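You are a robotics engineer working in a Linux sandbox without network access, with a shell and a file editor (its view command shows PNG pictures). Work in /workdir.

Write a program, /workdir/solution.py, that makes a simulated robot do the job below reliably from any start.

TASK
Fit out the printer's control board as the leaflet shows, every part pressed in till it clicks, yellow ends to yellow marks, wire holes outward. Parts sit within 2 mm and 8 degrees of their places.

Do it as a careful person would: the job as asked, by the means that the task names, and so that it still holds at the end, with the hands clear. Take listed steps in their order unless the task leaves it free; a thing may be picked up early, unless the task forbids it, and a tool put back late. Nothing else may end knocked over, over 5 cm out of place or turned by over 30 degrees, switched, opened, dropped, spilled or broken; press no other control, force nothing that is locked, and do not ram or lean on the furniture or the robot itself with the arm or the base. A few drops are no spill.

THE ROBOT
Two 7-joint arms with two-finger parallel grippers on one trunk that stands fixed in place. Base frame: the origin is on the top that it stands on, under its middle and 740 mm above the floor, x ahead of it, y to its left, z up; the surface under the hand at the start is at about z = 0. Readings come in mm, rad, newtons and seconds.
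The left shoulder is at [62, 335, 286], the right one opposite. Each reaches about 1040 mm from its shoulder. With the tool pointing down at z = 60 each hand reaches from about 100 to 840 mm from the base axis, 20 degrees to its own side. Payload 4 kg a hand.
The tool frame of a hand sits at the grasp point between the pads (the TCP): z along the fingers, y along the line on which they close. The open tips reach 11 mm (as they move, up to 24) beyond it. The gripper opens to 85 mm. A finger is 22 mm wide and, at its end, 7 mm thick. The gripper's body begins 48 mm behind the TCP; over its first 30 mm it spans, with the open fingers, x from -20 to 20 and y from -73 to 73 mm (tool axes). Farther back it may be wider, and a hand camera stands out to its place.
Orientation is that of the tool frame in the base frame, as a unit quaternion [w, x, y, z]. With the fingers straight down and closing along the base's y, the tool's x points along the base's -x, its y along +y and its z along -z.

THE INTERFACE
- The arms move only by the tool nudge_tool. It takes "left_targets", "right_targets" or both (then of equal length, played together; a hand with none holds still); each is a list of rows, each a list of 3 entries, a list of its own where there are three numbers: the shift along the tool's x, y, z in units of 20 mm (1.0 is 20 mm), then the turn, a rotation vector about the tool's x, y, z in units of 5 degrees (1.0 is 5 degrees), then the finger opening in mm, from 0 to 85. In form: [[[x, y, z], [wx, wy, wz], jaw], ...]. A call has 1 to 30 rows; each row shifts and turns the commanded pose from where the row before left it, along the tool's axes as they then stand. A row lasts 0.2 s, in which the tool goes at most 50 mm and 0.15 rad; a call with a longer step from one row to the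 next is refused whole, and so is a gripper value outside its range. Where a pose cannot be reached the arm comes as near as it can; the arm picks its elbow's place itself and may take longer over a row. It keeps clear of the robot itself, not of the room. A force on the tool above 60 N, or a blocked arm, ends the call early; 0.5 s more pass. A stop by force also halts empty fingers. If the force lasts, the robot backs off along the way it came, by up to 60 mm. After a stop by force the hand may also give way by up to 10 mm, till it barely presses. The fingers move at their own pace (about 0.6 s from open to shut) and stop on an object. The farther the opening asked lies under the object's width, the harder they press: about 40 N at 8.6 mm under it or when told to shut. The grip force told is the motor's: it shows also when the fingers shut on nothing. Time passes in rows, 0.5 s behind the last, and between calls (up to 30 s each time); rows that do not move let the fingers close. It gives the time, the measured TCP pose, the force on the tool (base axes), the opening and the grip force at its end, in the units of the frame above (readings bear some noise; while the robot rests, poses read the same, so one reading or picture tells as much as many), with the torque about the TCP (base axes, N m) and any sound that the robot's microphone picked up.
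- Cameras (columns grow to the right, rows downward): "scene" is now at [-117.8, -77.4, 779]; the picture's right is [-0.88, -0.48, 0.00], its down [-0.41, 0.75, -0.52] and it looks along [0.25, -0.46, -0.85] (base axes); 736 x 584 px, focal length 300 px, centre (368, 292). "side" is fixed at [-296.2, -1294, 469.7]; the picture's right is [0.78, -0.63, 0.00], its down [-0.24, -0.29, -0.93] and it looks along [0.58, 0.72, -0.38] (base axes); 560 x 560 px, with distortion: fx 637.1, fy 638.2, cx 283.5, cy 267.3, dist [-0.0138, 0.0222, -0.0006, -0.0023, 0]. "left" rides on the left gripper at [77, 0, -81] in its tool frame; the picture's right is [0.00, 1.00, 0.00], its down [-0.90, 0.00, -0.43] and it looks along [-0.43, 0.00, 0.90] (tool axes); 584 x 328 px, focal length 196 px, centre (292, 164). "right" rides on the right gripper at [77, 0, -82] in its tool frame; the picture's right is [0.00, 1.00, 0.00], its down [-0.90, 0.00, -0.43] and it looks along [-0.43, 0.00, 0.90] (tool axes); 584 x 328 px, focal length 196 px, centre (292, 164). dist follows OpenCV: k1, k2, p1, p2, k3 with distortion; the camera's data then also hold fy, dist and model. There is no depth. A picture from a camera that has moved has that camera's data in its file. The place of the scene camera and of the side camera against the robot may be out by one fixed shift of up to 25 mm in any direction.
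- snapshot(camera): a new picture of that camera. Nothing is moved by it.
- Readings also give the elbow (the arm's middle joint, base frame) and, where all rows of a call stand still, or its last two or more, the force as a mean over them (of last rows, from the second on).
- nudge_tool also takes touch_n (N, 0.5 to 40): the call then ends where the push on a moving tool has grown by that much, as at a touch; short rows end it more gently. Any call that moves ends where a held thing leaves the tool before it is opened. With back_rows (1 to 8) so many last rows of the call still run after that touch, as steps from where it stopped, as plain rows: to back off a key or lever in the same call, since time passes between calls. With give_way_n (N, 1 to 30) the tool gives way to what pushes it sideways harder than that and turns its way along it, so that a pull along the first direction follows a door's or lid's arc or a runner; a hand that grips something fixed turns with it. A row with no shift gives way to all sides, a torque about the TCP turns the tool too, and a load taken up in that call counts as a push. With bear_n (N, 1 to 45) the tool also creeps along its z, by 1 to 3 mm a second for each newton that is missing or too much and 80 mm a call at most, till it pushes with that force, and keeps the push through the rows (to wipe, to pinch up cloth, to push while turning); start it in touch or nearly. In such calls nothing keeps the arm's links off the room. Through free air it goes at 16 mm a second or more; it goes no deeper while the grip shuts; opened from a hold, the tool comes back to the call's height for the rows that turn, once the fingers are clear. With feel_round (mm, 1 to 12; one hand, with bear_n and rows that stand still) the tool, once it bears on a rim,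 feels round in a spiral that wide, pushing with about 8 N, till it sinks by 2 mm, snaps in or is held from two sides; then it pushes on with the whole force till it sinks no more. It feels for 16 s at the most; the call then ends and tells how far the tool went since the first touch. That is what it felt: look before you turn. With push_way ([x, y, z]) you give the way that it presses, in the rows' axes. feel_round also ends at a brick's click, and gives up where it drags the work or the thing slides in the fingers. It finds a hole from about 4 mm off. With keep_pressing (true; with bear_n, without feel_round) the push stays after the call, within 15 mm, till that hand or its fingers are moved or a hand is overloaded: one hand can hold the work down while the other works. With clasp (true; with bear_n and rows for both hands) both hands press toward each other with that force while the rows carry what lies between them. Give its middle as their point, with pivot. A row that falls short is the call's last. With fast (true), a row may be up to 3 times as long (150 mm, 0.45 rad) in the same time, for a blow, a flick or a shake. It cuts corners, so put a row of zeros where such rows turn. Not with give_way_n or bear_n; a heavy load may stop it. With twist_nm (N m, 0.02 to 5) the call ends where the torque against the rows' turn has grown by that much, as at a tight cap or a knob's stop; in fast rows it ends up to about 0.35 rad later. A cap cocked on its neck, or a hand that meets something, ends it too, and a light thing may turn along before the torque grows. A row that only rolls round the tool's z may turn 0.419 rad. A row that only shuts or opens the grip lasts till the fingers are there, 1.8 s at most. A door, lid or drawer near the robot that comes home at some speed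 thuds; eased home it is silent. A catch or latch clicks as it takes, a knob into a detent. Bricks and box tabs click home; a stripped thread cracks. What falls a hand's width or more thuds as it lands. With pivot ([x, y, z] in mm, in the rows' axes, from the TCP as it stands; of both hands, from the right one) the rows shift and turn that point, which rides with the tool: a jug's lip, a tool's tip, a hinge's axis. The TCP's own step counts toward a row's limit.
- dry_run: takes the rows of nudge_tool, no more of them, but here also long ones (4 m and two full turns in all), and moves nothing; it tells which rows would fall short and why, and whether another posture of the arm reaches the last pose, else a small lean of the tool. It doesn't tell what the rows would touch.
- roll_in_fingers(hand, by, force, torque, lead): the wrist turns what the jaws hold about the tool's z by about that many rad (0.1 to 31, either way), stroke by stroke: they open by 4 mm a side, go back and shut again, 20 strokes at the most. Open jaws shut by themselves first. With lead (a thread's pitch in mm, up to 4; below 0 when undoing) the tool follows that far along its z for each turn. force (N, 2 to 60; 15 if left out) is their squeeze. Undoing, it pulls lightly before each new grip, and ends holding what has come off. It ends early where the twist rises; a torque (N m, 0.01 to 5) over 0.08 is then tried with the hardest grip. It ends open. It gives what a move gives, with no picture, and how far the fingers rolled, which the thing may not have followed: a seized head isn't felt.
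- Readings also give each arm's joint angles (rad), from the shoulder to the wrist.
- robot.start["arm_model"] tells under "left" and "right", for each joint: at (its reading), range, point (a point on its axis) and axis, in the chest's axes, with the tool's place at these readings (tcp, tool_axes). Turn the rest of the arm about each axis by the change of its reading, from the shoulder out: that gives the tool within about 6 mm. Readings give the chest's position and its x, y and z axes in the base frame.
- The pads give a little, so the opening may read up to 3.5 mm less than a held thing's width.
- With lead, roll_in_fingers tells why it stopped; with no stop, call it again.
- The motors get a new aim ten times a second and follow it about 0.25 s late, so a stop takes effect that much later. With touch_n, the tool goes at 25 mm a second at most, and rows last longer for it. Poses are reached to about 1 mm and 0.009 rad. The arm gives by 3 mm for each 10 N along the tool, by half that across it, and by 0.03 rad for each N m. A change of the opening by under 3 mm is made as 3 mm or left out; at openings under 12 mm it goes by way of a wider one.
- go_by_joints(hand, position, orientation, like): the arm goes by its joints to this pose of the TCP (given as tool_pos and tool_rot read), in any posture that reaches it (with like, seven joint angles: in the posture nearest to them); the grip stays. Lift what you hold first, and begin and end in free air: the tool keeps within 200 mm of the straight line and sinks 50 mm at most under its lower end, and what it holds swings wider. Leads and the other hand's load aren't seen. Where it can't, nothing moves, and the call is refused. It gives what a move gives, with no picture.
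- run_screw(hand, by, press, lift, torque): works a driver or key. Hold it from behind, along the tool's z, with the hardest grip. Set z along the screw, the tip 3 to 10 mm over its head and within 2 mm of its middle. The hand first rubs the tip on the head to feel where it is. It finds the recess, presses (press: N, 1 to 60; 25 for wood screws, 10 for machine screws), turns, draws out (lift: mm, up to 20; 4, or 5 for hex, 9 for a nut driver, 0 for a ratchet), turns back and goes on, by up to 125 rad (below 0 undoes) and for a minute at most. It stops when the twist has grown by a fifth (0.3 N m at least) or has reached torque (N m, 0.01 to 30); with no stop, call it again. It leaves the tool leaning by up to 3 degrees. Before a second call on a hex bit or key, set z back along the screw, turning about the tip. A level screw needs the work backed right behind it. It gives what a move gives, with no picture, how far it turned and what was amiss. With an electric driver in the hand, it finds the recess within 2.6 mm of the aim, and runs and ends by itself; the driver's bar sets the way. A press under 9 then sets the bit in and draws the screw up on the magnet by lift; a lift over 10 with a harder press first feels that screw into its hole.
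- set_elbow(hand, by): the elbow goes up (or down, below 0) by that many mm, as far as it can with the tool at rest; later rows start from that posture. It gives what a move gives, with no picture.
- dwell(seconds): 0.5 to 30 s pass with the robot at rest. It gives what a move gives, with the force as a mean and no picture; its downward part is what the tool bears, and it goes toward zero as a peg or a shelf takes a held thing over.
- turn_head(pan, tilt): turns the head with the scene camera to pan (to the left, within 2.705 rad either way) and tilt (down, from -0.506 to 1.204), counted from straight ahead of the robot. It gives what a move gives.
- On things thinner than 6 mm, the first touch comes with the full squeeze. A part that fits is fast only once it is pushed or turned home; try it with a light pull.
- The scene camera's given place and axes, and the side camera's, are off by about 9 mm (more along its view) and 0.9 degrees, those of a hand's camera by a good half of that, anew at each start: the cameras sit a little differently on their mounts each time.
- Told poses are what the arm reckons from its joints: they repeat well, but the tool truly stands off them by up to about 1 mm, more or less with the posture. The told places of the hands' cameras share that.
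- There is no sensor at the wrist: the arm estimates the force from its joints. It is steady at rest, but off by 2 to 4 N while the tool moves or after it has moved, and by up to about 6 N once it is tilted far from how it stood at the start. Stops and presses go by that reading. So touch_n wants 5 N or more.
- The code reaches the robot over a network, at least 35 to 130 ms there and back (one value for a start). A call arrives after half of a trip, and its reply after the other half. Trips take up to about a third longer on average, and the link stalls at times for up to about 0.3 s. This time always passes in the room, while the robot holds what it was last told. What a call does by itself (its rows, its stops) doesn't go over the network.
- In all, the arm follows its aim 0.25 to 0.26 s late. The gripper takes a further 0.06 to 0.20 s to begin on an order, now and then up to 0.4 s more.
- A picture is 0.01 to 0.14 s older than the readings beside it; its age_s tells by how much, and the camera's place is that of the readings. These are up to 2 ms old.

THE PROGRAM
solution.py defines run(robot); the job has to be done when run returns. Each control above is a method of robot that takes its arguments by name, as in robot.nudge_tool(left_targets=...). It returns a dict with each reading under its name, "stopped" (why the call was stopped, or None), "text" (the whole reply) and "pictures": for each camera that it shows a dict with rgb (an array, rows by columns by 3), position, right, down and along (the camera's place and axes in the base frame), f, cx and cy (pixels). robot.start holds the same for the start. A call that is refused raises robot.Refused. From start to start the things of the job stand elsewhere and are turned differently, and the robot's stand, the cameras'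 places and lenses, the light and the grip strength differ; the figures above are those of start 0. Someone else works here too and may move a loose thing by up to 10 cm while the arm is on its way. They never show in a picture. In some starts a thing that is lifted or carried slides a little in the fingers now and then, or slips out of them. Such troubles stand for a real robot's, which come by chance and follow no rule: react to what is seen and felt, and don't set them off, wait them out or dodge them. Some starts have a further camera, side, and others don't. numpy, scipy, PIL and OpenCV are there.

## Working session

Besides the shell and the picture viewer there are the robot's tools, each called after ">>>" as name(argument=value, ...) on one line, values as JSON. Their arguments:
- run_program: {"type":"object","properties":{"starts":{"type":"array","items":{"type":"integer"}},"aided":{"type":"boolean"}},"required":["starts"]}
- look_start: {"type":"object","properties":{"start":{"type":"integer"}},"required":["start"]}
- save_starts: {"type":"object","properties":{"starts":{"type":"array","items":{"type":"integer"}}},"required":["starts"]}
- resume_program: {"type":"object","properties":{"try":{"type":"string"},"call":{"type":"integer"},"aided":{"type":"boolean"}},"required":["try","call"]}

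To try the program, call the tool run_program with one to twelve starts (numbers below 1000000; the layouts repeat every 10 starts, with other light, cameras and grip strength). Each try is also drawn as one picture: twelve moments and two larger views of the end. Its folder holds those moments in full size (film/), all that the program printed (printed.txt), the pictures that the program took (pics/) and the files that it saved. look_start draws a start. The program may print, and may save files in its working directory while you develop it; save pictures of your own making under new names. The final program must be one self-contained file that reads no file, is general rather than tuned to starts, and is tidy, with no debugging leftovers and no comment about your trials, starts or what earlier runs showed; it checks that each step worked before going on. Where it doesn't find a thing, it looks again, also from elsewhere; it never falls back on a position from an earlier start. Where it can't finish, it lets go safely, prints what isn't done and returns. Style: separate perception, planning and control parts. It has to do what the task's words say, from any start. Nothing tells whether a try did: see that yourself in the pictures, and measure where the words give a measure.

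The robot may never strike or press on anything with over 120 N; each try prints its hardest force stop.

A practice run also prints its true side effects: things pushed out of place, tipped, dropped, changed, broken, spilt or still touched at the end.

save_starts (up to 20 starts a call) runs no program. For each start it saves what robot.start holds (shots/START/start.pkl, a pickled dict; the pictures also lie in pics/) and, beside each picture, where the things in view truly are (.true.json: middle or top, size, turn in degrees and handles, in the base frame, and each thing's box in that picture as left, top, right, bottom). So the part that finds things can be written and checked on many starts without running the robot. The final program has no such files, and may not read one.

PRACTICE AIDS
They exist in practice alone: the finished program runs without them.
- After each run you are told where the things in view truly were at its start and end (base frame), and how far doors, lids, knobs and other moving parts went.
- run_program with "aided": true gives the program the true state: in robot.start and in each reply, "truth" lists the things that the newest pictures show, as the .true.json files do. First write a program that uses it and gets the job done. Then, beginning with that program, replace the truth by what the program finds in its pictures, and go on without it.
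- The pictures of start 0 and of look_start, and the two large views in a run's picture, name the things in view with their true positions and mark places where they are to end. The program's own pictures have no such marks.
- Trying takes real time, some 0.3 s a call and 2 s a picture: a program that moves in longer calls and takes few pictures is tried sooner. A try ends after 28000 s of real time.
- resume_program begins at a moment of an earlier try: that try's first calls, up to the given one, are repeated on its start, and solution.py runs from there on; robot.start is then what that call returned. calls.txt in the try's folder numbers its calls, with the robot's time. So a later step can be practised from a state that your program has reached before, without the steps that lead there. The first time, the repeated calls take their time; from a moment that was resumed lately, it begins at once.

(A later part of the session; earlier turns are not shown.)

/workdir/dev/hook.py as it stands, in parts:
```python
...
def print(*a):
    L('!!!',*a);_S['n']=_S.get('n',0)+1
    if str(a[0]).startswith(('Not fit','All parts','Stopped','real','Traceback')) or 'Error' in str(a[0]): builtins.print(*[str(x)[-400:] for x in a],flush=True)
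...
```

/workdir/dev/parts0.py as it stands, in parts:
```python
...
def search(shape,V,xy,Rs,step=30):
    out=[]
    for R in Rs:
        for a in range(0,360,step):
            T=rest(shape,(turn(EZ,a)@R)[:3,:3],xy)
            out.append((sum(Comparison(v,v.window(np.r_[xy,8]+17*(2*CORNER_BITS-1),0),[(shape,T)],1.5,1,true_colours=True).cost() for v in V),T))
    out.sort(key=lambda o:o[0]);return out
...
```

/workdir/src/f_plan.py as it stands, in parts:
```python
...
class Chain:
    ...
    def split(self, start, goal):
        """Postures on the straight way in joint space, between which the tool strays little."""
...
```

View /workdir/pics/m.png

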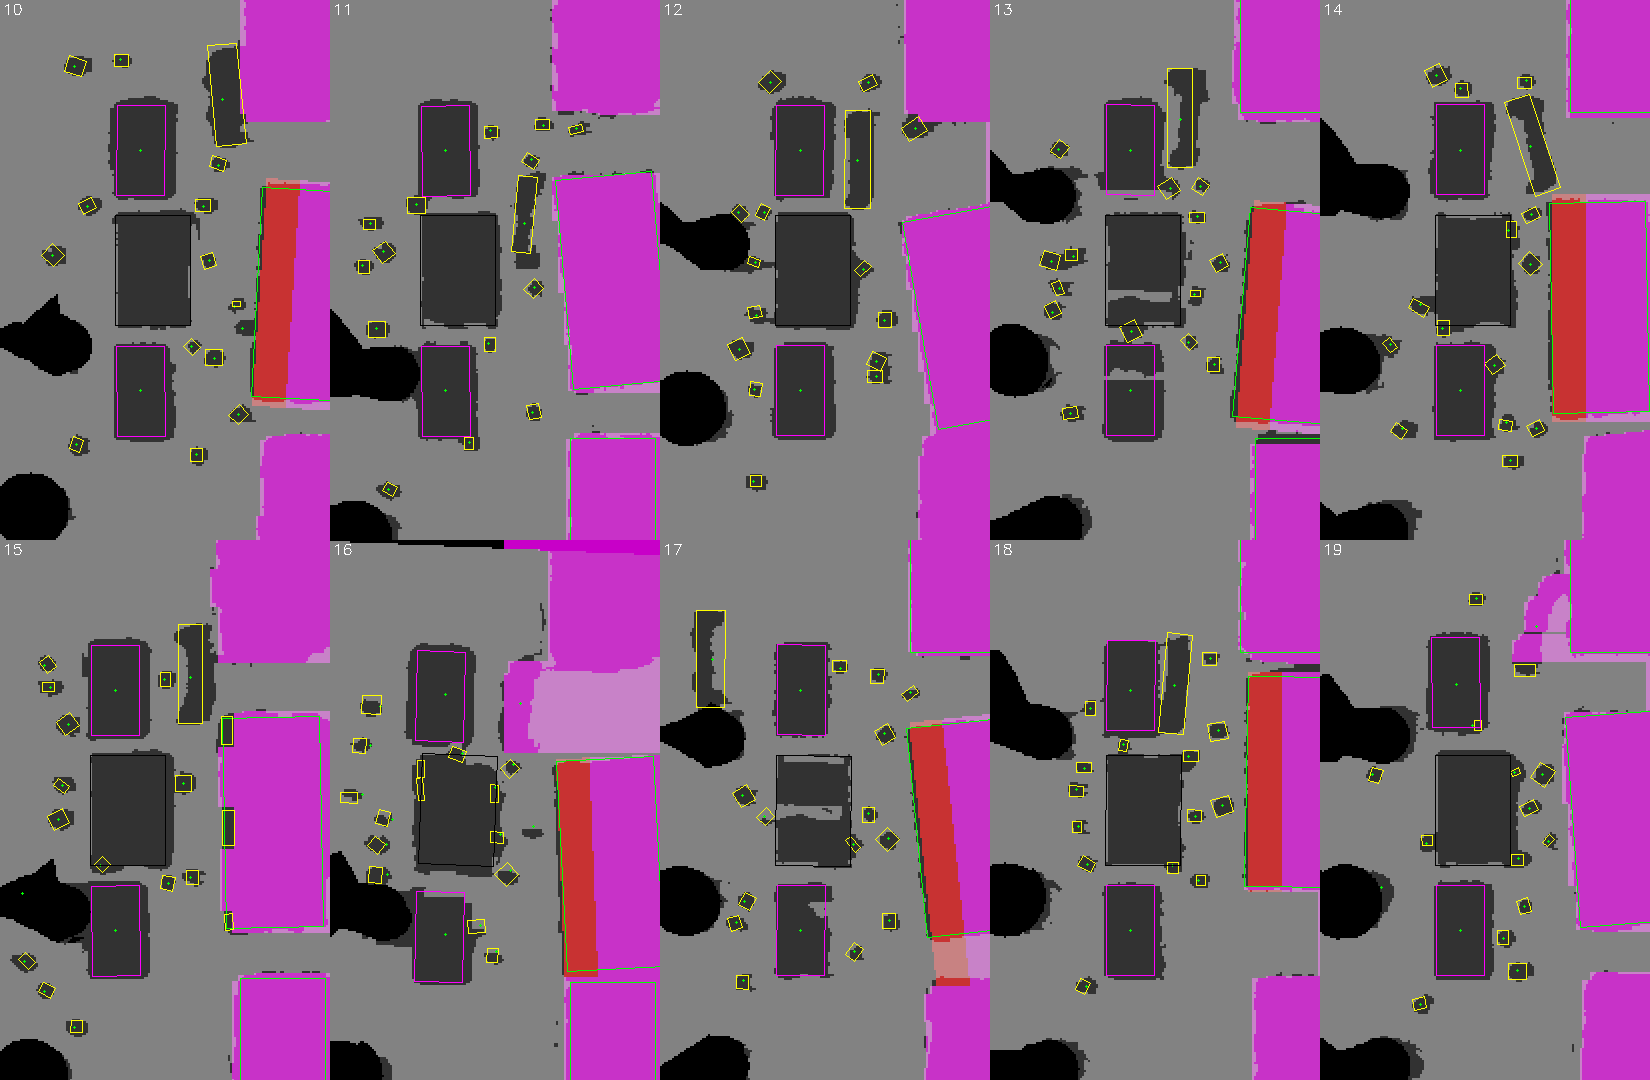

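```bash
cd /workdir/dev && cat > ins.py <<'E'
import sys,glob,re
run=int(sys.argv[1]);allm=len(sys.argv)>2;from collections import Counter;C=Counter()
for d in sorted(glob.glob(f'/workdir/runs/{run:03d}_*')):
    s=d.split('start')[1];cur=None;out=[]
    for l in open(d+'/log.txt'):
        if l.startswith(' MOVE d'):
            m=re.search(r'd(\d+)_plan (.*?) \[.*?\] (\w)\w+ (h\d) tilt (\S+)',l);cur=dict(n=m[1],k=m[2],t=f'{m[3]} {m[4]} {m[5]}',p=[],seat='SEAT' in l,e='');out.append(cur)
        elif cur is None: continue
        elif l.startswith('    #') and 'bear_n' in l: cur['p'].append(('S' if 'feel_round' in l else 'p' if "15.0" in l.split('bear_n')[1][:8] else 'P')+('!' if 'snap' in l else ''))
        elif l.startswith('   height'): cur['p'][-1]+=l.split()[1]
        elif l.startswith('   final'): cur['e']+=' fin'+re.sub(r'\s+',',',l[9:].strip()).replace('[,','[')
        elif l.startswith('  SEAT'): cur['e']+=' seat'+re.sub(r'\s+',',',re.search(r'\[.*?\]',l)[0]).replace('[,','[')+re.search(r'expl (\S+)',l)[1]+' '+re.sub(r'\s+',',',l.split(' d[')[-1].strip())*('TRUE' in l)
        elif l.startswith('!!!') and cur['p'] and 'fin' not in cur['e'] and 'X' not in cur['e']: cur['e']+=' X'
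    for c in out:
        if c['p']:
            first=len(c['p'])<=2 and '!' in c['p'][-1];C[(c['k'].split()[-1] if 'terminal' not in c['k'] else 'term',first)]+=1
            if allm or not first: print(s,c['n'],c['k'][:14],c['t'],' '.join(c['p']),c['e'])
print(sorted(C.items()))
E
python3 ins.py 17 | cut -c1-220
```

```text
10 111 E extruder dri l h0 64>36 p-0.2-0.2 S-7.5 P!  fin[0.1,0.1,-3.9,-2.,-1.2,1.5] seat[-0.4,0.1,0.3,0.7,-0.7,-0.2]0.58 -0.3,0.1,1.2],yaw-89.0,tilt0
10 136 15A 15 A fuse l h0 63>24 p-1.0-1.0 S-4.9 P-5.5 S-11.5 P-12.4 S-11.9 P-11.9  X
10 166 10A 10 A fuse l h0 67>20 p-0.9-0.9 S-1.4-1.4 S-7.3 P-7.6 S-10.9 P-10.9  X
10 178 10A 10 A fuse l h0 47>40 p-6.1 P-6.2 S-10.4 P-10.2 S  X
10 256 POWER wide ter r h1 46>44 p-2.6 P-5.8 S!  fin[-0.7,0.4,-3.5,-0.,8.7,0.5] seat[-0.3,-1.3,-3.8,3.9,-0.4,-0.4]0.66 -0.4,-1.4,-3.8],yaw-90.0,tilt0
12 007 X stepper driv r h0 32>68 p-2.5 P  X
12 039 Y stepper driv r h0 68>32 p2.12.1 S-2.6 P-2.5 S!  fin[0.3,0.3,-1.7,-0.4,0.,-0.,] seat[-0.7,0.3,1.9,-2.6,-12.4,0.,]0.41 0.2,0.8,-0.4],yaw-90.0,tilt0
12 147 RELAY relay r h0 50>40 p-7.6 P-7.7 S-8.1 P-8.3 S-8.6 P-8.6 S-8.5 P-8.5  X
12 168 RELAY relay r h1 70>20 p-3.8 P-3.9 S-4.2 P-4.2 S-4.5 P-4.5 S-4.7 P-4.7  X
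13 012 X stepper driv r h0 64>36 p0.20.2 S-6.8 P!  fin[0.6,-0.4,-4.3,-1.8,0.4,2.,] seat[-0.,0.1,0.1,-1.,-1.9,0.3]0.69 -0.6,0.4,0.4],yaw-89.0,tilt0
13 027 Y stepper driv r h0 68>32 p0.20.2 S-5.5 P-6.5 S  fin[-4.,-2.8,2.3,-0.6,-0.1,0.,] seat[-0.4,-0.,-1.9,0.8,-3.2,0.1]0.42 -3.,-19.5,0.6],yaw89.0,tilt90
13 038 Z1 stepper dri r h0 60>40 p5.95.9 S  X
13 063 Z1 stepper dri r h0 68>32 p0.00.0 S-1.6-1.6 S-2.8 P-2.8 S-4.7 P-5.2  X
13 084 Z1 stepper dri r h0 45>24 p-14.2 P-14.8 S-12.8 P-12.9 S-17.3 P-17.6 S-12.6 P-12.9  X
13 226 RELAY relay r h0 54>36 p-2.2 P-2.5 S-5.4 P-5.5 S-6.7 P-6.7 S-6.9 P-6.9  X
13 309 HOT END narrow l h0 70>20 p-2.1 P-3.6 S!  fin[-0.8,-0.1,-2.4,1.3,0.3,-0.7] seat[-0.1,-0.,-0.1,0.1,-1.6,0.1]0.57 -0.7,2.2,-1.5],yaw-91.0,tilt0
15 123 15A 15 A fuse l h0 55>32 p-2.3 P-6.8 S-11.0 P-10.9 S-11.0 P-10.9 S-10.8 P-10.8  X
15 152 10A 10 A fuse l h0 67>20 p-1.4-1.4 S-4.8 P!  fin[-0.8,1.2,-3.6,-1.3,-0.4,1.9] seat[0.2,-0.,-0.1,-0.6,-1.2,-0.4]0.88 -0.2,0.4,0.8],yaw90.0,tilt1
15 215 RELAY relay r h0 50>40 p-7.2 P-7.4 S-7.3 P-7.4 S-7.5 P-7.6 S-7.5 P-7.4  X
17 119 20A 20 A fuse r h0 55>32 p-1.8-1.8 S-4.9 P!  fin[-0.5,-1.2,-2.8,-0.5,-1.2,1.,] seat[-0.4,-0.3,-0.4,2.5,-2.3,-0.1]0.21 -1.5,0.2,1.5],yaw90.0,tilt3
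17 171 RADIO radio mo l h2 12>12 p-2.3 P-2.8 S!  fin[-1.9,-4.1,-1.4,-1.2,0.3,-0.4] seat[0.2,-0.4,-0.7,1.9,1.1,-0.2]0.56 -0.,0.3,-2.,],yaw-90.0,tilt1
17 224 FANS fan bridg r h0 3>4 p-0.1-0.1 S-1.7-1.7 S  fin[-0.2,6.6,6.4,-0.5,0.9,-0.3] seat[-0.3,4.2,5.6,-0.7,-0.5,-1.,]0.61 -1.,-2.3,-6.2],yaw-91.0,tilt0
18 061 Z2 stepper dri r h0 68>32 p-1.9 P-4.6 S!  fin[-0.7,-0.8,-3.8,-0.7,0.,0.1] seat[0.,-0.,0.1,-1.3,-1.3,0.1]0.80 -0.6,-0.3,-0.2],yaw-89.0,tilt0
18 238 FANS fan bridg r h0 8>8 p-3.7 P-4.9 S!  fin[-0.3,0.4,-2.1,-0.3,1.3,-0.3] seat[0.7,-0.8,-2.1,-0.1,0.9,-0.2]0.70 -0.4,0.2,-1.4],yaw90.0,tilt0
[(('bridge', False), 2), (('bridge', True), 4), (('driver', False), 9), (('driver', True), 30), (('fuse', False), 6), (('fuse', True), 23), (('module', False), 1), (('module', True), 7), (('relay', False), 4), (('relay',
```

```bash
cd /workdir; ls; wc -l src/* dev/*.py; cat build.sh
```

```text
__pycache__
build.sh
dev
kin0.py
listtruth.py
mont.py
pics
runs
shots
solution.py
src
start0
    84 src/a_base.py
   114 src/b_shapes.py
   191 src/b_things.py
   214 src/c_fit.py
    71 src/d_camera.py
   195 src/e_scene.py
   268 src/e_things.py
   330 src/f_plan.py
   124 src/g_grasp.py
   256 src/g_moves.py
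    73 src/g_views.py
   205 src/h_control.py
   217 src/i_scout.py
   237 src/j_work.py
    36 dev/ba0.py
    22 dev/bm.py
    55 dev/board_fit.py
    30 dev/board_fit2.py
    17 dev/crops.py
    22 dev/dimfit.py
   158 dev/ex.py
     9 dev/exp_insert.py
     6 dev/extra.py
    16 dev/he0.py
    88 dev/hook.py
    18 dev/ins.py
    41 dev/load.py
    85 dev/parts0.py
    25 dev/parts1.py
    16 dev/sheet.py
    35 dev/store.py
     4 dev/sub.py
     9 dev/t1.py
     6 dev/t2.py
    15 dev/t3.py
    34 dev/t4.py
    15 dev/t5.py
    14 dev/t6.py
    15 dev/t_grasp.py
    19 dev/t_mask.py
    34 dev/t_moves.py
    10 dev/t_off.py
    12 dev/t_plan.py
    13 dev/truth.py
     9 dev/vi.py
     8 dev/vs.py
   106 dev/xlib.py
  3581 total
#!/bin/bash
# build.sh [dev]
cd /workdir; cat src/*.py > solution.py
if [ "$1" = dev ]; then echo -e "\n\nexec(open('/workdir/dev/hook.py').read())" >> solution.py; fi
python3 -m py_compile solution.py && wc -l solution.py
```

```bash
cd /workdir; cat src/a_base.py src/b_shapes.py src/b_things.py
```

```text
"""Fits out the printer's control board: drivers, fuses, relay, radio, terminal blocks, fan bridge.

Parts of the program, in order: geometry, shapes of the things, perception, planning, control.
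Lengths are in mm. A pose is a 4x4 matrix; a part's own z points up when it sits on the board.
"""
import contextlib
import functools
import itertools
from dataclasses import dataclass, field, replace

import cv2
import numpy as np
from scipy import ndimage
from scipy.optimize import least_squares
from scipy.spatial import ConvexHull
from scipy.spatial.transform import Rotation
from scipy.stats import theilslopes

# ======================================================================================
# Geometry
# ======================================================================================

EX, EY, EZ = np.eye(3)


def pose(rot=None, pos=(0, 0, 0)):
    out = np.eye(4)
    if rot is not None:
        out[:3, :3] = rot
    out[:3, 3] = pos
    return out


def shift(x, y=None, z=None):
    return pose(pos=x if y is None else (x, y, z))


def turn(axis, degrees):
    return pose(Rotation.from_rotvec(np.asarray(axis, float) * np.radians(degrees)).as_matrix())


def inverse(t):
    return pose(t[:3, :3].T, -t[:3, :3].T @ t[:3, 3])


def apply(t, points):
    return np.asarray(points) @ t[:3, :3].T + t[:3, 3]


def twist(v):
    """The pose of a small motion: a shift, then a rotation vector."""
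    return pose(Rotation.from_rotvec(v[3:]).as_matrix(), v[:3])


def untwist(t):
    return np.r_[t[:3, 3], Rotation.from_matrix(t[:3, :3]).as_rotvec()]


def apart(a, b):
    """Distance in mm and angle in degrees between two poses."""
    v = untwist(inverse(a) @ b)
    return np.linalg.norm(v[:3]), np.degrees(np.linalg.norm(v[3:]))


def blend(a, b, share):
    rot = Rotation.from_matrix(a[:3, :3].T @ b[:3, :3]).as_rotvec()
    return pose(a[:3, :3] @ Rotation.from_rotvec(rot * share).as_matrix(),
                a[:3, 3] + share * (b[:3, 3] - a[:3, 3]))


def straight(a, b, step=45.0):
    """Poses along the straight way from a to b, `step` mm or its like in turn apart."""
    mm, degrees = apart(a, b)
    count = int(max(mm, degrees * 5.6) / step) + 1
    return [blend(a, b, (i + 1) / count) for i in range(count)]


def unit(v):
    return v / np.linalg.norm(v)


def tool_pointing(azimuth, lean):
    """Tool with its camera on the side `azimuth`; lean > 0 tips the wrist toward the camera."""
    return turn(EZ, azimuth) @ turn(EY, lean) @ turn(EX, 180)


# ======================================================================================
# Shapes of the things
# ======================================================================================

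# Colour against the bench top's grey, least and most brightness, most white sheen.
PALETTE = {
    'any': ((1.0, 1.0, 1.0), 0.0, 3.0, 0.0),
    'pcb': ((0.42, 0.85, 0.55), 0.4, 1.4, 0.4),
    'black': ((0.5, 0.5, 0.5), 0.1, 1.5, 0.0),
    'hole': ((0.2, 0.2, 0.2), 0.1, 2.5, 0.0),
    'metal': ((1.4, 1.4, 1.4), 0.4, 1.8, 0.0),
    'white': ((1.8, 1.75, 1.65), 0.5, 1.3, 0.0),
    'yellow': ((1.8, 1.5, 0.3), 0.5, 1.3, 0.5),
    'gold': ((1.5, 1.1, 0.3), 0.3, 1.8, 0.4),
    'red': ((1.6, 0.3, 0.25), 0.5, 1.4, 0.6),
    'blue': ((0.35, 0.65, 1.5), 0.5, 1.4, 0.6),
    'navy': ((0.25, 0.5, 1.0), 0.25, 2.8, 0.3),
    'purple': ((0.65, 0.35, 0.95), 0.35, 1.4, 0.3),
    'orange': ((1.9, 1.0, 0.45), 0.4, 1.3, 0.4),
    'green': ((0.8, 1.55, 0.8), 0.35, 1.3, 0.4),
    'pink': ((1.6, 1.0, 1.15), 0.35, 1.3, 0.2),
    'pins': ((1.1, 0.9, 0.55), 0.25, 2.4, 0.4),
}
MATERIAL = {name: i for i, name in enumerate(PALETTE)}
COLOURS = np.array([v[0] for v in PALETTE.values()], np.float32)
SHADES = np.array([v[1:] for v in PALETTE.values()], np.float32)
CORNER_BITS = np.array(list(itertools.product((0, 1), repeat=3)))
FACE_CORNERS = np.array([[0, 1, 3, 2], [4, 5, 7, 6], [0, 1, 5, 4], [2, 3, 7, 6], [0, 2, 6, 4], [1, 3, 7, 5]])


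def nearest_shade(colours, materials):
    """The nearest look that a material can take, lit or shaded and with some sheen."""
    base, (least, most, sheen) = COLOURS[materials], np.moveaxis(SHADES[materials], -1, 0)
    tint = base - base.mean(-1, keepdims=True)
    scale = np.clip((colours * tint).sum(-1) / ((tint ** 2).sum(-1) + 1e-6), least, most)
    white = np.clip(colours.mean(-1) - scale * base.mean(-1), 0, sheen)[..., None]
    scale = np.clip(((colours - white) * base).sum(-1) / (base ** 2).sum(-1), least, most)
    return scale[..., None] * base + white


@dataclass
class Box:
    """Middle in x and y, size in x and y, bottom and top. A box with a `face` is a print on it."""
    material: str
    x: float
    y: float
    dx: float
    dy: float
    z0: float
    z1: float
    bevel: float = 0.0
    taper: tuple = (0.0, 0.0, 0.0)
    face: int = None
    group: str = ''

    def hull(self, low, high):
        """Corner points of the box with its bevels and its pointed lower end."""
        if not self.bevel and not any(self.taper):
            return None
        points = []
        for bits in CORNER_BITS:
            corner, inward = np.where(bits, high, low), 1 - 2 * bits
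            cuts = (1 - np.eye(3)) * self.bevel
            if any(self.taper) and not bits[2]:
                cuts = np.array([[*self.taper[:2], 0], [self.bevel, 0, self.taper[2]], [0, self.bevel, self.taper[2]]])
            points.extend(corner + inward * cuts)
        return np.array(points)


def mark(material, x, y, dx, dy, z, group=''):
    return Box(material, x, y, dx, dy, z, z + 0.01, face=5, group=group)


class Shape:
    """A rigid thing made of boxes that can be painted back to front."""

    def __init__(self, boxes):
        self.boxes = boxes
        self.low = np.array([(b.x - b.dx / 2, b.y - b.dy / 2, b.z0) for b in boxes])
        self.high = np.array([(b.x + b.dx / 2, b.y + b.dy / 2, b.z1) for b in boxes])
        self.corners = np.where(CORNER_BITS, self.high[:, None], self.low[:, None])
        self.outline = np.where(CORNER_BITS, self.high.max(0), self.low.min(0))
        self.radius = np.linalg.norm(self.outline[-1] - self.outline[0]) / 2
        self.hulls = [b.hull(low, high) for b, low, high in zip(boxes, self.low, self.high)]
        self.has_face = np.array([[b.face in (None, face) for face in range(6)] for b in boxes])
        self.material = [MATERIAL[b.material] for b in boxes]
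        names = [b.material + b.group for b in boxes]
        self.group = [names.index(name) for name in names]
        self.tree = self._split(np.arange(len(boxes)))

    def _split(self, members):
        if len(members) == 1:
            return int(members[0])
        best = None
        for axis in range(3):
            order = members[np.argsort(self.low[members, axis] + self.high[members, axis])]
            below = np.maximum.accumulate(self.high[order, axis])[:-1]
            above = np.minimum.accumulate(self.low[order, axis][::-1])[::-1][1:]
            score = np.minimum(above - below + 1e-6, 0) - 1e-9 * np.abs(np.arange(len(below)) - len(below) / 2)
            i = int(score.argmax())
            if best is None or score[i] > best[0]:
                best = (score[i], axis, (above[i] + below[i]) / 2, order[:i + 1], order[i + 1:])
        return best[1], best[2], self._split(best[3]), self._split(best[4])

    def back_to_front(self, eye):
        stack = [self.tree]
        while stack:
            node = stack.pop()
            if isinstance(node, int):
                yield node
            else:
                stack.extend(node[2:] if eye[node[0]] < node[1] else node[:1:-1])


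def pin_rows(y, length=6.0):
    boxes = []
    for side in (-y, y):
        boxes += [Box('black', 0, side, 20.2, 2.4, 0, 2.5)]
        boxes += [Box('pins', (i - 3.5) * 2.54, side, 0.64, 0.64, -length, 0) for i in range(8)]
    return boxes


def driver_shape(colour):
    return Shape([Box('purple', 0, 0, 20.2, 15.2, 2.5, 4.1), Box(colour, 2, 0, 12.9, 11, 4.1, 16),
                  Box('yellow', -7.7, 0, 4.2, 10, 4.1, 6.3)] + pin_rows(6.35))


def radio_shape():
    return Shape([Box('navy', 0, 0, 26, 25, 2.5, 4.1), Box('metal', 2, 0, 18, 16, 4.1, 10, bevel=0.4),
                  Box('yellow', -10.5, 0, 4, 12, 4.1, 6)] + pin_rows(11))


def fuse_shape(colour):
    boxes = [Box(colour, 0, 0, 18.5, 4.3, 0, 11, bevel=0.3), Box(colour, 0, 0, 19, 5.6, 11, 13, bevel=0.3, group='cap')]
    for side in (-1, 1):
        boxes += [Box('metal', side * 4.6, 0, 5.2, 0.7, -6.5, 0, taper=(1, 0, 1)),
                  Box('any', 0, side * 2.155, 8, 0.01, 3, 8.5, face=2 + (side > 0))]
    return Shape(boxes)


def relay_shape():
    boxes = [Box('white', 0, 0, 19, 15.6, 0, 16, bevel=0.8)]
    for side in (-1, 1):
        boxes += [Box('metal', side * 6, 0, 0.8, 6, -6, 0, taper=(0, 1, 1)),
                  Box('any', 0, side * 7.805, 13, 0.01, 6, 10, face=2 + (side > 0))]
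    return Shape(boxes)


def terminal_shape(colour, poles):
    width = 5.08 * poles
    boxes = [Box(colour, 0, 0, 13.6, width + 2.1, 0, 14, bevel=0.7),
             Box(colour, 0, 0, 6.7, width - 2, -8, 0, taper=(0.9, 0.9, 1.5), group='tongue')]
    for y in (np.arange(poles) - (poles - 1) / 2) * 5.08:
        boxes += [mark('any', 0, y, 3.6, 3.6, 14), Box('hole', -6.805, y, 0.01, 3.2, 2.9, 7.7, face=0)]
    return Shape(boxes)


def bridge_shape():
    boxes = [Box('orange', 0, 0, 32, 176.4, 28.2, 31.1, bevel=0.4)]
    for side in (-1, 1):
        boxes += [Box('orange', 0, side * 82.2, 32, 12, 0, 28.2, group=f'leg{side}'),
                  Box('black', 0, side * 40, 30, 30, 31.1, 39, group=f'fan{side}'), mark('any', 0, side * 40, 26, 26, 39)]
    return Shape(boxes)


def board_shape():
    boxes = [Box('pcb', 0.2, 0, 123.5, 191.4, -1.6, 0), Box('any', -6.4, 0, 19, 19, 0, 1), mark('any', 8, 0, 6, 32, 0)]
    for y in (-60, -30, 0, 30, 60):
        boxes += [Box('black', 35.6, y, 23.2, 17.9, 0, 8.5, group=f'driver{y}'), mark('yellow', 21.5, y, 4.3, 16.1, 0, str(y)),
                  mark('any', 16.5, y, 3.6, 18, 0), mark('any', 52, y, 7, 10, 0), Box('any', 55, y - 15, 7, 7, 0, 7)]
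        boxes += [mark('hole', 35.9, y + side, 18.5, 0.95, 8.5) for side in (-6.35, 6.35)]
    boxes += [Box('black', -4.1, -70, 23.8, 26.9, 0, 8.5, group='radio'), mark('yellow', -18.5, -70, 4.3, 16, 0)]
    boxes += [mark('hole', -4.1, -70 + side, 18.6, 0.95, 8.5) for side in (-11, 11)]
    boxes += [Box('black', -6, -30, 21.9, 17.9, 0, 8, group='relay'), mark('any', -20.5, -30, 5, 18, 0)]
    boxes += [mark('hole', -6 + side, -30, 0.95, 6.2, 8) for side in (-6, 6)]
    for y, colour in ((30, 'yellow'), (54, 'blue'), (78, 'red')):
        boxes += [Box('black', -4.1, y, 21.6, 9, 0, 8.9, group=colour), mark(colour, -20.2, y, 6.5, 15.1, 0, 'label'),
                  mark('any', -20.2, y, 3, 10, 0.01)]
        boxes += [mark('hole', -4.1 + side, y, 5.3, 0.9, 8.9) for side in (-4.6, 4.6)]
    for y, colour, width in ((-62, 'green', 13.3), (-22, 'green', 13.3), (22, 'orange', 23.4), (66, 'orange', 23.4)):
        boxes += [Box(colour, -48, y, 12, width, 0, 10, group=str(y)), mark('hole', -48, y, 7.05, width - 5.1, 10, str(y)),
                  mark('any', -58, y, 4, 22, 0)]
    for side in (-1, 1):
        boxes += [Box('black', 35.9, side * 84.1, 11.6, 6.5, 0, 9, group=f'post{side}')]
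        boxes += [Box('any', x, side * 91, 6, 6, 0, 2) for x in (-58, 58)]
    return Shape(boxes)


BOARD = board_shape()
PLATE = Shape([Box('black', 0, 0, 150, 220, -25.6, -17.6)]
              + [Box('gold', x, y, 7, 7, -17.6, -1.6) for x in (-58, 58) for y in (-91, 91)])
HOLDER = Shape([Box('pink', 0, 0, 96, 180, 0, 13), mark('any', 0, 0, 80, 166, 13)])


@dataclass(eq=False)
class Handle:
    """A block of a part that the fingers can close on, along one of the part's axes."""
    axis: int
    low: tuple
    high: tuple

    def __post_init__(self):
        self.middle = (np.array(self.low) + self.high) / 2
        self.width = self.high[self.axis] - self.low[self.axis]


def handles(axes, half_x, half_y, z0, z1, x=0.0, y=0.0):
    return [Handle('xyz'.index(a), (x - half_x, y - half_y, z0), (x + half_x, y + half_y, z1)) for a in axes]


@dataclass(eq=False)
class Kind:
    """A sort of part. Its frame is that of its seat on the board; `travel` is how far it goes into it."""
    name: str
    shape: Shape
    colour: str
    handles: list
    travel: float
    reversible: bool = False

    def __post_init__(self):
        shape = self.shape
        self.body = Shape([box for box in shape.boxes if box.z1 > 0])
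        self.middle, self.top = shape.outline.mean(0), shape.outline[-1, 2]
        volumes = np.prod(shape.high - shape.low, axis=1)
        self.weight_at = volumes @ (shape.low + shape.high) / 2 / volumes.sum()
        points = np.vstack([corners if hull is None else hull for corners, hull, volume
                            in zip(shape.corners, shape.hulls, volumes) if volume > 1.5])
        self.hull = points[ConvexHull(points).vertices]
        self.rests, self.steady_rests = [], []
        for down in np.unique(ConvexHull(self.hull).equations[:, :3].round(3), axis=0):
            rest = self.set_down(pose(Rotation.align_vectors([-EZ], [down])[0].as_matrix()))
            steadiness = self._tipping_angle(rest)
            if steadiness > 6 and all(rest[2, :3] @ other[2, :3] < 0.996 for other in self.rests):
                self.rests.append(rest)
                self.steady_rests += [rest] * (steadiness > 20)

    def _tipping_angle(self, rest):
        points, weight = apply(rest, self.hull), apply(rest, self.weight_at)
        foot = cv2.convexHull(points[points[:, 2] < 0.1, :2].astype(np.float32))
        return float(np.degrees(np.arctan2(cv2.pointPolygonTest(foot, weight[:2].tolist(), True), weight[2])))

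    def set_down(self, at):
        """The pose moved so that the part's middle is over the origin and it touches z = 0."""
        at = pose(at[:3, :3])
        x, y, _ = apply(at, self.middle)
        return shift(-x, -y, -apply(at, self.hull)[:, 2].min()) @ at

    def balls(self):
        """The part as a few balls, in its own frame."""
        half = self.shape.outline[-1] - self.middle
        count = int(np.ceil(half[1] / 16))
        ys = (2 * np.arange(count) + 1 - count) * half[1] / count
        return np.array([(*(self.middle + y * EY), np.linalg.norm(half / (1, count, 1))) for y in ys])


def driver_kind(name, colour):
    return Kind(name, driver_shape(colour), colour, handles('xy', 6.45, 5.5, 4.1, 16, x=2) + handles('xy', 10.1, 7.6, 0, 4.1), 6)


def fuse_kind(name, colour):
    return Kind(name, fuse_shape(colour), colour, handles('x', 9.4, 2.15, 0, 13) + handles('y', 9.25, 2.5, 0, 13), 6.5, True)


def terminal_kind(name, colour, poles):
    return Kind(name, terminal_shape(colour, poles), colour, handles('xy', 6.8, 2.54 * poles + 1.05, 0, 14), 8)


STEPPER = driver_kind('stepper driver', 'navy')
EXTRUDER = driver_kind('extruder driver', 'gold')
FUSE_20, FUSE_15, FUSE_10 = fuse_kind('20 A fuse', 'yellow'), fuse_kind('15 A fuse', 'blue'), fuse_kind('10 A fuse', 'red')
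RELAY = Kind('relay', relay_shape(), 'white', handles('xy', 9.5, 7.8, 0, 16), 6, True)
RADIO = Kind('radio module', radio_shape(), 'navy', handles('xy', 9, 8, 4.1, 10, x=2) + handles('xy', 13, 12.5, 0, 4.1), 6)
NARROW = terminal_kind('narrow terminal block', 'green', 2)
WIDE = terminal_kind('wide terminal block', 'orange', 4)
BRIDGE = Kind('fan bridge', bridge_shape(), 'orange',
              handles('x', 16, 14, 28.2, 31.1) + handles('y', 16, 6, 0, 28, y=82.2) + handles('y', 16, 6, 0, 28, y=-82.2), 9, True)
KINDS = (STEPPER, EXTRUDER, FUSE_20, FUSE_15, FUSE_10, RELAY, RADIO, NARROW, WIDE, BRIDGE)


@dataclass(eq=False)
class Seat:
    """A place on the board, and the step of the leaflet that fills it."""
    step: int
    label: str
    kind: Kind
    place: tuple
    filled: bool = False

    @property
    def pose(self):
        return shift(self.place)


def leaflet_seats():
    seats = [Seat(2, label, STEPPER, (35.9, y, 8.5)) for label, y in (('X', 60), ('Y', 30), ('Z1', 0), ('Z2', -30))]
    seats += [Seat(2, 'E', EXTRUDER, (35.9, -60, 8.5))]
    seats += [Seat(3, label, kind, (-4.1, y, 8.9))
              for label, kind, y in (('20A', FUSE_20, 30), ('15A', FUSE_15, 54), ('10A', FUSE_10, 78))]
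    seats += [Seat(4, 'RELAY', RELAY, (-6, -30, 8)), Seat(5, 'RADIO', RADIO, (-4.1, -70, 8.5))]
    seats += [Seat(6, label, kind, (-48, y, 10))
              for label, kind, y in (('FAN', NARROW, -62), ('HOT END', NARROW, -22), ('BED', WIDE, 22), ('POWER', WIDE, 66))]
    return seats + [Seat(7, 'FANS', BRIDGE, (35.9, 0, 0))]
```

```bash
cd /workdir; cat src/c_fit.py src/d_camera.py
```

```text
# ======================================================================================
# Perception: drawing shapes and fitting them to pictures
# ======================================================================================

@dataclass
class View:
    """A picture, its camera's pose and what the hand was doing."""
    rgb: np.ndarray
    camera: np.ndarray
    f: float
    centre: np.ndarray
    blur: float = 0.7
    tool: np.ndarray = None
    gap: float = 85.0
    hand: str = ''
    free: np.ndarray = None
    ground: np.ndarray = None

    def project(self, points):
        p = apply(inverse(self.camera), points)
        return self.centre + self.f * p[..., :2] / np.maximum(p[..., 2:], 1.0)

    def shows(self, points):
        """Which of the points fall on free pixels of the picture."""
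        u, v = np.rint(self.project(points)).astype(int).T
        h, w = self.free.shape
        inside = (u >= 0) & (u < w) & (v >= 0) & (v < h) & (apply(inverse(self.camera), points)[:, 2] > 20)
        return inside & (self.free[v.clip(0, h - 1), u.clip(0, w - 1)] > 0)

    def rays(self, pixels):
        p = (np.asarray(pixels, float) - self.centre) / self.f
        return np.concatenate([p, np.ones_like(p[..., :1])], -1) @ self.camera[:3, :3].T

    def on_plane(self, pixels, z):
        r = self.rays(pixels)
        return self.camera[:3, 3] + r * ((z - self.camera[2, 3]) / np.minimum(r[..., 2:], -1e-3))

    def window(self, points, margin):
        """The pixel box (left, top, right, bottom) around these points."""
        uv = self.project(points)
        size = self.rgb.shape[1::-1]
        low = np.clip(np.floor(uv.min(0)) - margin, 0, size)
        high = np.clip(np.ceil(uv.max(0)) + margin, 0, size)
        return np.r_[low, high].astype(int)


def crop(image, window):
    return image[window[1]:window[3], window[0]:window[2]]


def smooth(image, sigma):
    return cv2.GaussianBlur(image, (0, 0), sigma, borderType=cv2.BORDER_REPLICATE).reshape(image.shape)


def fill_in(image, weight, sigma):
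    """Smooth estimate of the image from the pixels that carry weight."""
    stack = np.dstack([image * weight[..., None], weight]).astype(np.float32)
    small = cv2.resize(stack, None, fx=.25, fy=.25, interpolation=cv2.INTER_AREA)
    wide = cv2.resize(smooth(small, sigma), stack.shape[1::-1])
    stack = smooth(stack, sigma) + 0.01 * wide + 1e-6 * stack.mean((0, 1))
    return stack[..., :3] / np.maximum(stack[..., 3:], 1e-12)


def draw(view, window, bodies, fine=1):
    """Paints (shape, pose) bodies in order; gives face numbers per pixel and a table of the faces.

    A table row holds the body, the face's shade group, its material and its plane of inverse depth.
    """
    ids = np.zeros(((window[3] - window[1]) * fine, (window[2] - window[0]) * fine), np.uint16)
    table = [(-1, 0, -1, 0, 0, 0)]
    origin = (view.centre - window[:2] + 0.5) * fine - 0.5
    for body, (shape, at) in enumerate(bodies):
        seen = inverse(view.camera) @ at
        eye = inverse(seen)[:3, 3]
        corners = apply(seen, shape.corners)
        uv = origin + view.f * fine * corners[..., :2] / np.maximum(corners[..., 2:], 1.0)
        shown = (corners[..., 2].min(1) > 5) & (uv.max(1) > 0).all(1) & (uv.min(1) < ids.shape[::-1]).all(1)
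        uv = (uv * 16).astype(np.float32)
        height = np.stack([eye - shape.low, eye - shape.high], -1).reshape(-1, 6)
        facing = (height * (-1, 1, -1, 1, -1, 1) > 0.01) & shape.has_face
        for box in shape.back_to_front(eye):
            if not shown[box]:
                continue
            hull = None
            if shape.hulls[box] is not None:
                p = apply(seen, shape.hulls[box])
                hull = cv2.convexHull(((origin + view.f * fine * p[:, :2] / p[:, 2:]) * 16).astype(np.float32))
            for face in np.flatnonzero(facing[box]):
                polygon = uv[box, FACE_CORNERS[face]]
                if hull is not None:
                    polygon = cv2.intersectConvexConvex(polygon, hull)[1]
                    if polygon is None:
                        continue
                cv2.fillConvexPoly(ids, np.rint(polygon).astype(np.int32), len(table), cv2.LINE_8, 4)
                table.append((body, 1 + 1000 * body + 6 * shape.group[box] + face, shape.material[box],
                              *(-seen[:3, face // 2] / height[box, face])))
    return ids, np.array(table)


class Comparison:
    """A drawing of bodies, coloured to match a window of a picture, and what is left over."""

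    def __init__(self, view, window, bodies, soften=0.0, fine=3, true_colours=False):
        self.view, self.window, self.bodies = view, window, bodies
        self.sigma = float(np.hypot(view.blur, soften))
        image = np.ascontiguousarray(crop(view.rgb, window))
        self.image = smooth(image, soften) if soften else image
        ids, self.table = draw(view, window, bodies, fine)
        self.ids = ids[fine // 2::fine, fine // 2::fine]
        _, first, label = np.unique(self.table[:, 1], return_index=True, return_inverse=True)
        self.materials = self.table[first, 2].astype(int)
        h, w, k = *image.shape[:2], len(first)
        cell = (np.arange(h * fine)[:, None] // fine * w + np.arange(w * fine) // fine) * k
        cover = np.bincount((cell + label[ids]).ravel(), minlength=h * w * k).astype(np.float32)
        self.cover = smooth(cover.reshape(h, w, k), self.sigma) / fine ** 2
        self.trust = np.clip(1 - 4 * self.cover[..., self.materials == MATERIAL['any']].sum(-1), 0, 1)
        if view.free is not None:
            self.trust = self.trust * crop(view.free, window)
        self._colour(true_colours)

    def _colour(self, true_colours):
        """Flat colours for the faces; smooth ones for the background and the circuit board."""
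        self.drawn = np.zeros_like(self.image)
        flat = (self.materials >= 0) & (self.materials != MATERIAL['pcb'])
        for ground in (self.materials < 0, self.materials == MATERIAL['pcb']):
            if ground.any():
                share = self.cover[..., ground].sum(-1)
                pure = np.clip(share * 25 - 24, 0, 1) * self.trust
                if self.view.ground is not None and ground[0]:
                    pure = pure * crop(self.view.ground, self.window)
                self.drawn += share[..., None] * fill_in(self.image, pure + 1e-9, 2 + self.sigma)
        a = self.cover[..., flat].reshape(-1, flat.sum())
        rows = np.flatnonzero(a.sum(1) > 0.02)
        rest = (self.image - self.drawn).reshape(-1, 3)[rows]
        usual = COLOURS[self.materials[flat]] * 0.8
        weight = self.trust.ravel()[rows]
        colours = usual
        for _ in range(2):
            aw = a[rows].T * weight
            colours = np.linalg.solve(aw @ a[rows] + 0.3 * np.eye(len(usual)), aw @ rest + 0.3 * usual)
            weight = self.trust.ravel()[rows] / (1 + ((rest - a[rows] @ colours) ** 2).sum(1) / 0.5 ** 2)
        if true_colours:
            colours = nearest_shade(colours, self.materials[flat])
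        self.colours = dict(zip(np.flatnonzero(flat), colours))
        self.drawn += (a @ colours.astype(np.float32)).reshape(self.image.shape)
        self.left = self.image - self.drawn
        self.error = (self.left ** 2).sum(-1)

    def cost(self, scale=0.3):
        return float((np.log1p(self.error / scale ** 2) * self.trust).sum())

    def normal_equations(self, body, scale=0.25):
        """For a small motion of one body, in its own frame."""
        h, w = self.ids.shape
        u, v = np.meshgrid((np.arange(w) + self.window[0] - self.view.centre[0]) / self.view.f,
                           (np.arange(h) + self.window[1] - self.view.centre[1]) / self.view.f)
        plane = (self.table[:, 3:] * (self.table[:, :1] == body))[self.ids]
        near = (plane[..., 0] * u + plane[..., 1] * v + plane[..., 2]).astype(np.float32)
        near = cv2.dilate(near, np.ones((2 * int(1.5 * self.sigma + 1) + 1,) * 2, np.uint8))
        du, dv = (cv2.Sobel(self.drawn, cv2.CV_32F, i, 1 - i, ksize=1) / 2 for i in (1, 0))
        use = (near > 0) & ((du ** 2 + dv ** 2).sum(-1) > (0.03 / self.sigma) ** 2) & (self.trust > 0)
        u, v, near, du, dv = u[use], v[use], near[use], du[use], dv[use]
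        to_body = inverse(self.bodies[body][1]) @ self.view.camera
        points = apply(to_body, np.c_[u, v, np.ones_like(u)] / near[:, None])
        slope = np.stack([du, dv, -du * u[:, None] - dv * v[:, None]], -1)
        slope = -(self.view.f * near)[:, None, None] * slope @ to_body[:3, :3].T
        jacobian = np.concatenate([slope, np.cross(points[:, None], slope)], -1).reshape(-1, 6)
        weight = np.repeat(self.trust[use] / (scale ** 2 + self.error[use]), 3) / max(1.0, self.sigma ** 2)
        weighted = jacobian.T * weight
        return weighted @ jacobian, weighted @ self.left[use].ravel()


def fit_pose(shape, start, views, softens, prior=None, scenery=None, windows=None, **options):
    """Refines a shape's pose in the views. prior(pose) gives an offset and its stiffness.

    Returns the pose, its information matrix (in the shape's frame) and the last comparisons.
    """
    at = start
    for soften in softens:
        for _ in range(4):
            info, pull, seen = np.zeros((6, 6)), np.zeros(6), []
            for i, view in enumerate(views):
                window = windows[i] if windows else view.window(apply(at, shape.outline), int(7 + 3 * soften))
                if min(window[2:] - window[:2]) < 8:
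                    continue
                bodies = (scenery[i] if scenery else []) + [(shape, at)]
                seen.append(Comparison(view, window, bodies, soften, 2 if soften > 1 else 3, **options))
                h, g = seen[-1].normal_equations(len(bodies) - 1)
                info, pull = info + h, pull + g
            stiffness = np.diag([1e-2] * 3 + [1.0] * 3)
            if prior:
                offset, held = prior(at)
                stiffness, pull = stiffness + held, pull - held @ offset
            step = np.linalg.solve(info + stiffness, pull)
            size = np.linalg.norm(step[:3]) + shape.radius * np.linalg.norm(step[3:])
            at = at @ twist(step * min(1, (3 + 3 * soften) / (size + 1e-9)))
            if size < 0.06 + 0.3 * soften:
                break
    return at, info, seen


def held_near(anchor, mm, degrees, about=(0, 0, 0), axes=np.eye(3)):
    """A prior that holds the point `about` of a pose near `anchor`, by so much along and about the axes."""
    spread = np.r_[np.broadcast_to(mm, 3), np.radians(np.broadcast_to(degrees, 3))]
    carry = np.eye(6)
    carry[:3, 3:] = np.cross(about, np.eye(3))

    def prior(at):
        to_axes = np.kron(np.eye(2), axes.T @ at[:3, :3]) @ carry
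        offset = -untwist(inverse(at @ shift(about)) @ anchor @ shift(about))
        return np.linalg.solve(carry, offset), to_axes.T @ np.diag(spread ** -2.0) @ to_axes
    return prior


CAMERA_MOUNT = shift(77, 0, -81.5) @ turn(EY, -25.5) @ turn(EZ, 90)
OPEN_ZONE = (-40, 330)


def tip_reach(gap):
    """How far the finger tips stand beyond the TCP; they swing on links of 57.5 mm."""
    return np.sqrt(57.5 ** 2 - (gap / 2 - 5.7) ** 2) - 33.0


def gripper_blocks(gap):
    """Convex blocks, in the tool frame, that cover the gripper as its camera sees it. The pads come first."""
    y, z = gap / 2, tip_reach(gap)

    def prism(x, *outline):
        return np.array([(side * x, *corner) for side in (-1, 1) for corner in outline])
    finger = [prism(11, (y, z), (y + 7, z), (y + 7, z - 38), (y, z - 38)),
              prism(7.5, (y + 6, z - 3), (y + 10, z - 4), (y + 14, z - 25), (y + 19, z - 42), (y + 6, z - 52)),
              prism(13.5, (y + 2, z - 41), (y + 8, z - 34), (y + 28, z - 44), (y + 33, z - 50), (y + 4, z - 57)),
              prism(19.5, (y + 1, z - 44), (y + 8, z - 38), (y + 15, z - 45), (20, -84), (6, -80)),
              prism(8, (y + 21, z - 47), (y + 33, z - 45), (74 + y / 20, -72), (58, -95), (20, -80))]
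    return [block * (1, side, 1) for block in finger for side in (1, -1)] + [prism(30, (-38, -62), (38, -62), (38, -90), (-38, -90))]


def clear_of_gripper(view, margin):
    """Mask of the pixels that the gripper leaves free."""
    hidden = np.zeros(view.rgb.shape[:2], np.uint8)
    for block in gripper_blocks(view.gap):
        cv2.fillConvexPoly(hidden, cv2.convexHull(np.rint(view.project(apply(view.tool, block))).astype(np.int32)), 1)
    return 1 - cv2.dilate(hidden, np.ones((2 * margin + 1,) * 2, np.uint8)).astype(np.float32)


def in_open_zone(view):
    """Mask of the pixels that look at the strip before the robot where no furniture stands."""
    h, w = view.rgb.shape[:2]
    x = view.on_plane(np.dstack(np.meshgrid(np.arange(w), np.arange(h))), 0)[..., 0]
    return (x > OPEN_ZONE[0]) & (x < OPEN_ZONE[1])


def hide_balls(view, balls):
    """Takes what the balls cover out of the view's free pixels."""
    seen = apply(inverse(view.camera), balls[:, :3])
    for (u, v), at, radius in zip(view.project(balls[:, :3]), seen, balls[:, 3]):
        if at[2] > 1.2 * radius and np.linalg.norm(at[:2]) < 2.5 * at[2]:
            cv2.circle(view.free, (int(u), int(v)), int(view.f * radius * np.linalg.norm(at) / at[2] ** 2), 0, -1)


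class HandCamera:
    """What has been found out about a hand's camera."""

    def __init__(self, hand):
        self.hand, self.mount, self.blur, self.grey = hand, CAMERA_MOUNT.copy(), 0.7, np.full(3, 105.0)
        self.calibrated = False

    def view(self, picture, tool, gap, robot_balls):
        """The picture with its colours taken against the bench top's grey."""
        view = View(np.float32(picture['rgb']), tool @ self.mount, picture['f'],
                    np.array([picture['cx'], picture['cy']]) - 0.5, self.blur, tool, gap, self.hand)
        view.free = clear_of_gripper(view, 3)
        hide_balls(view, robot_balls)
        top = view.rgb[(view.free > 0) & in_open_zone(view) & (np.ptp(view.rgb, axis=-1) < 0.2 * view.rgb.max(-1))]
        if len(top) > 8000:
            self.grey = np.median(top, axis=0)
        view.rgb /= np.float32(self.grey)
        return view

    def revised(self, view):
        """An earlier view with the camera as it is known now."""
        view = replace(view, camera=view.tool @ self.mount, blur=self.blur)
        return replace(view, free=view.free * clear_of_gripper(view, 3))
```

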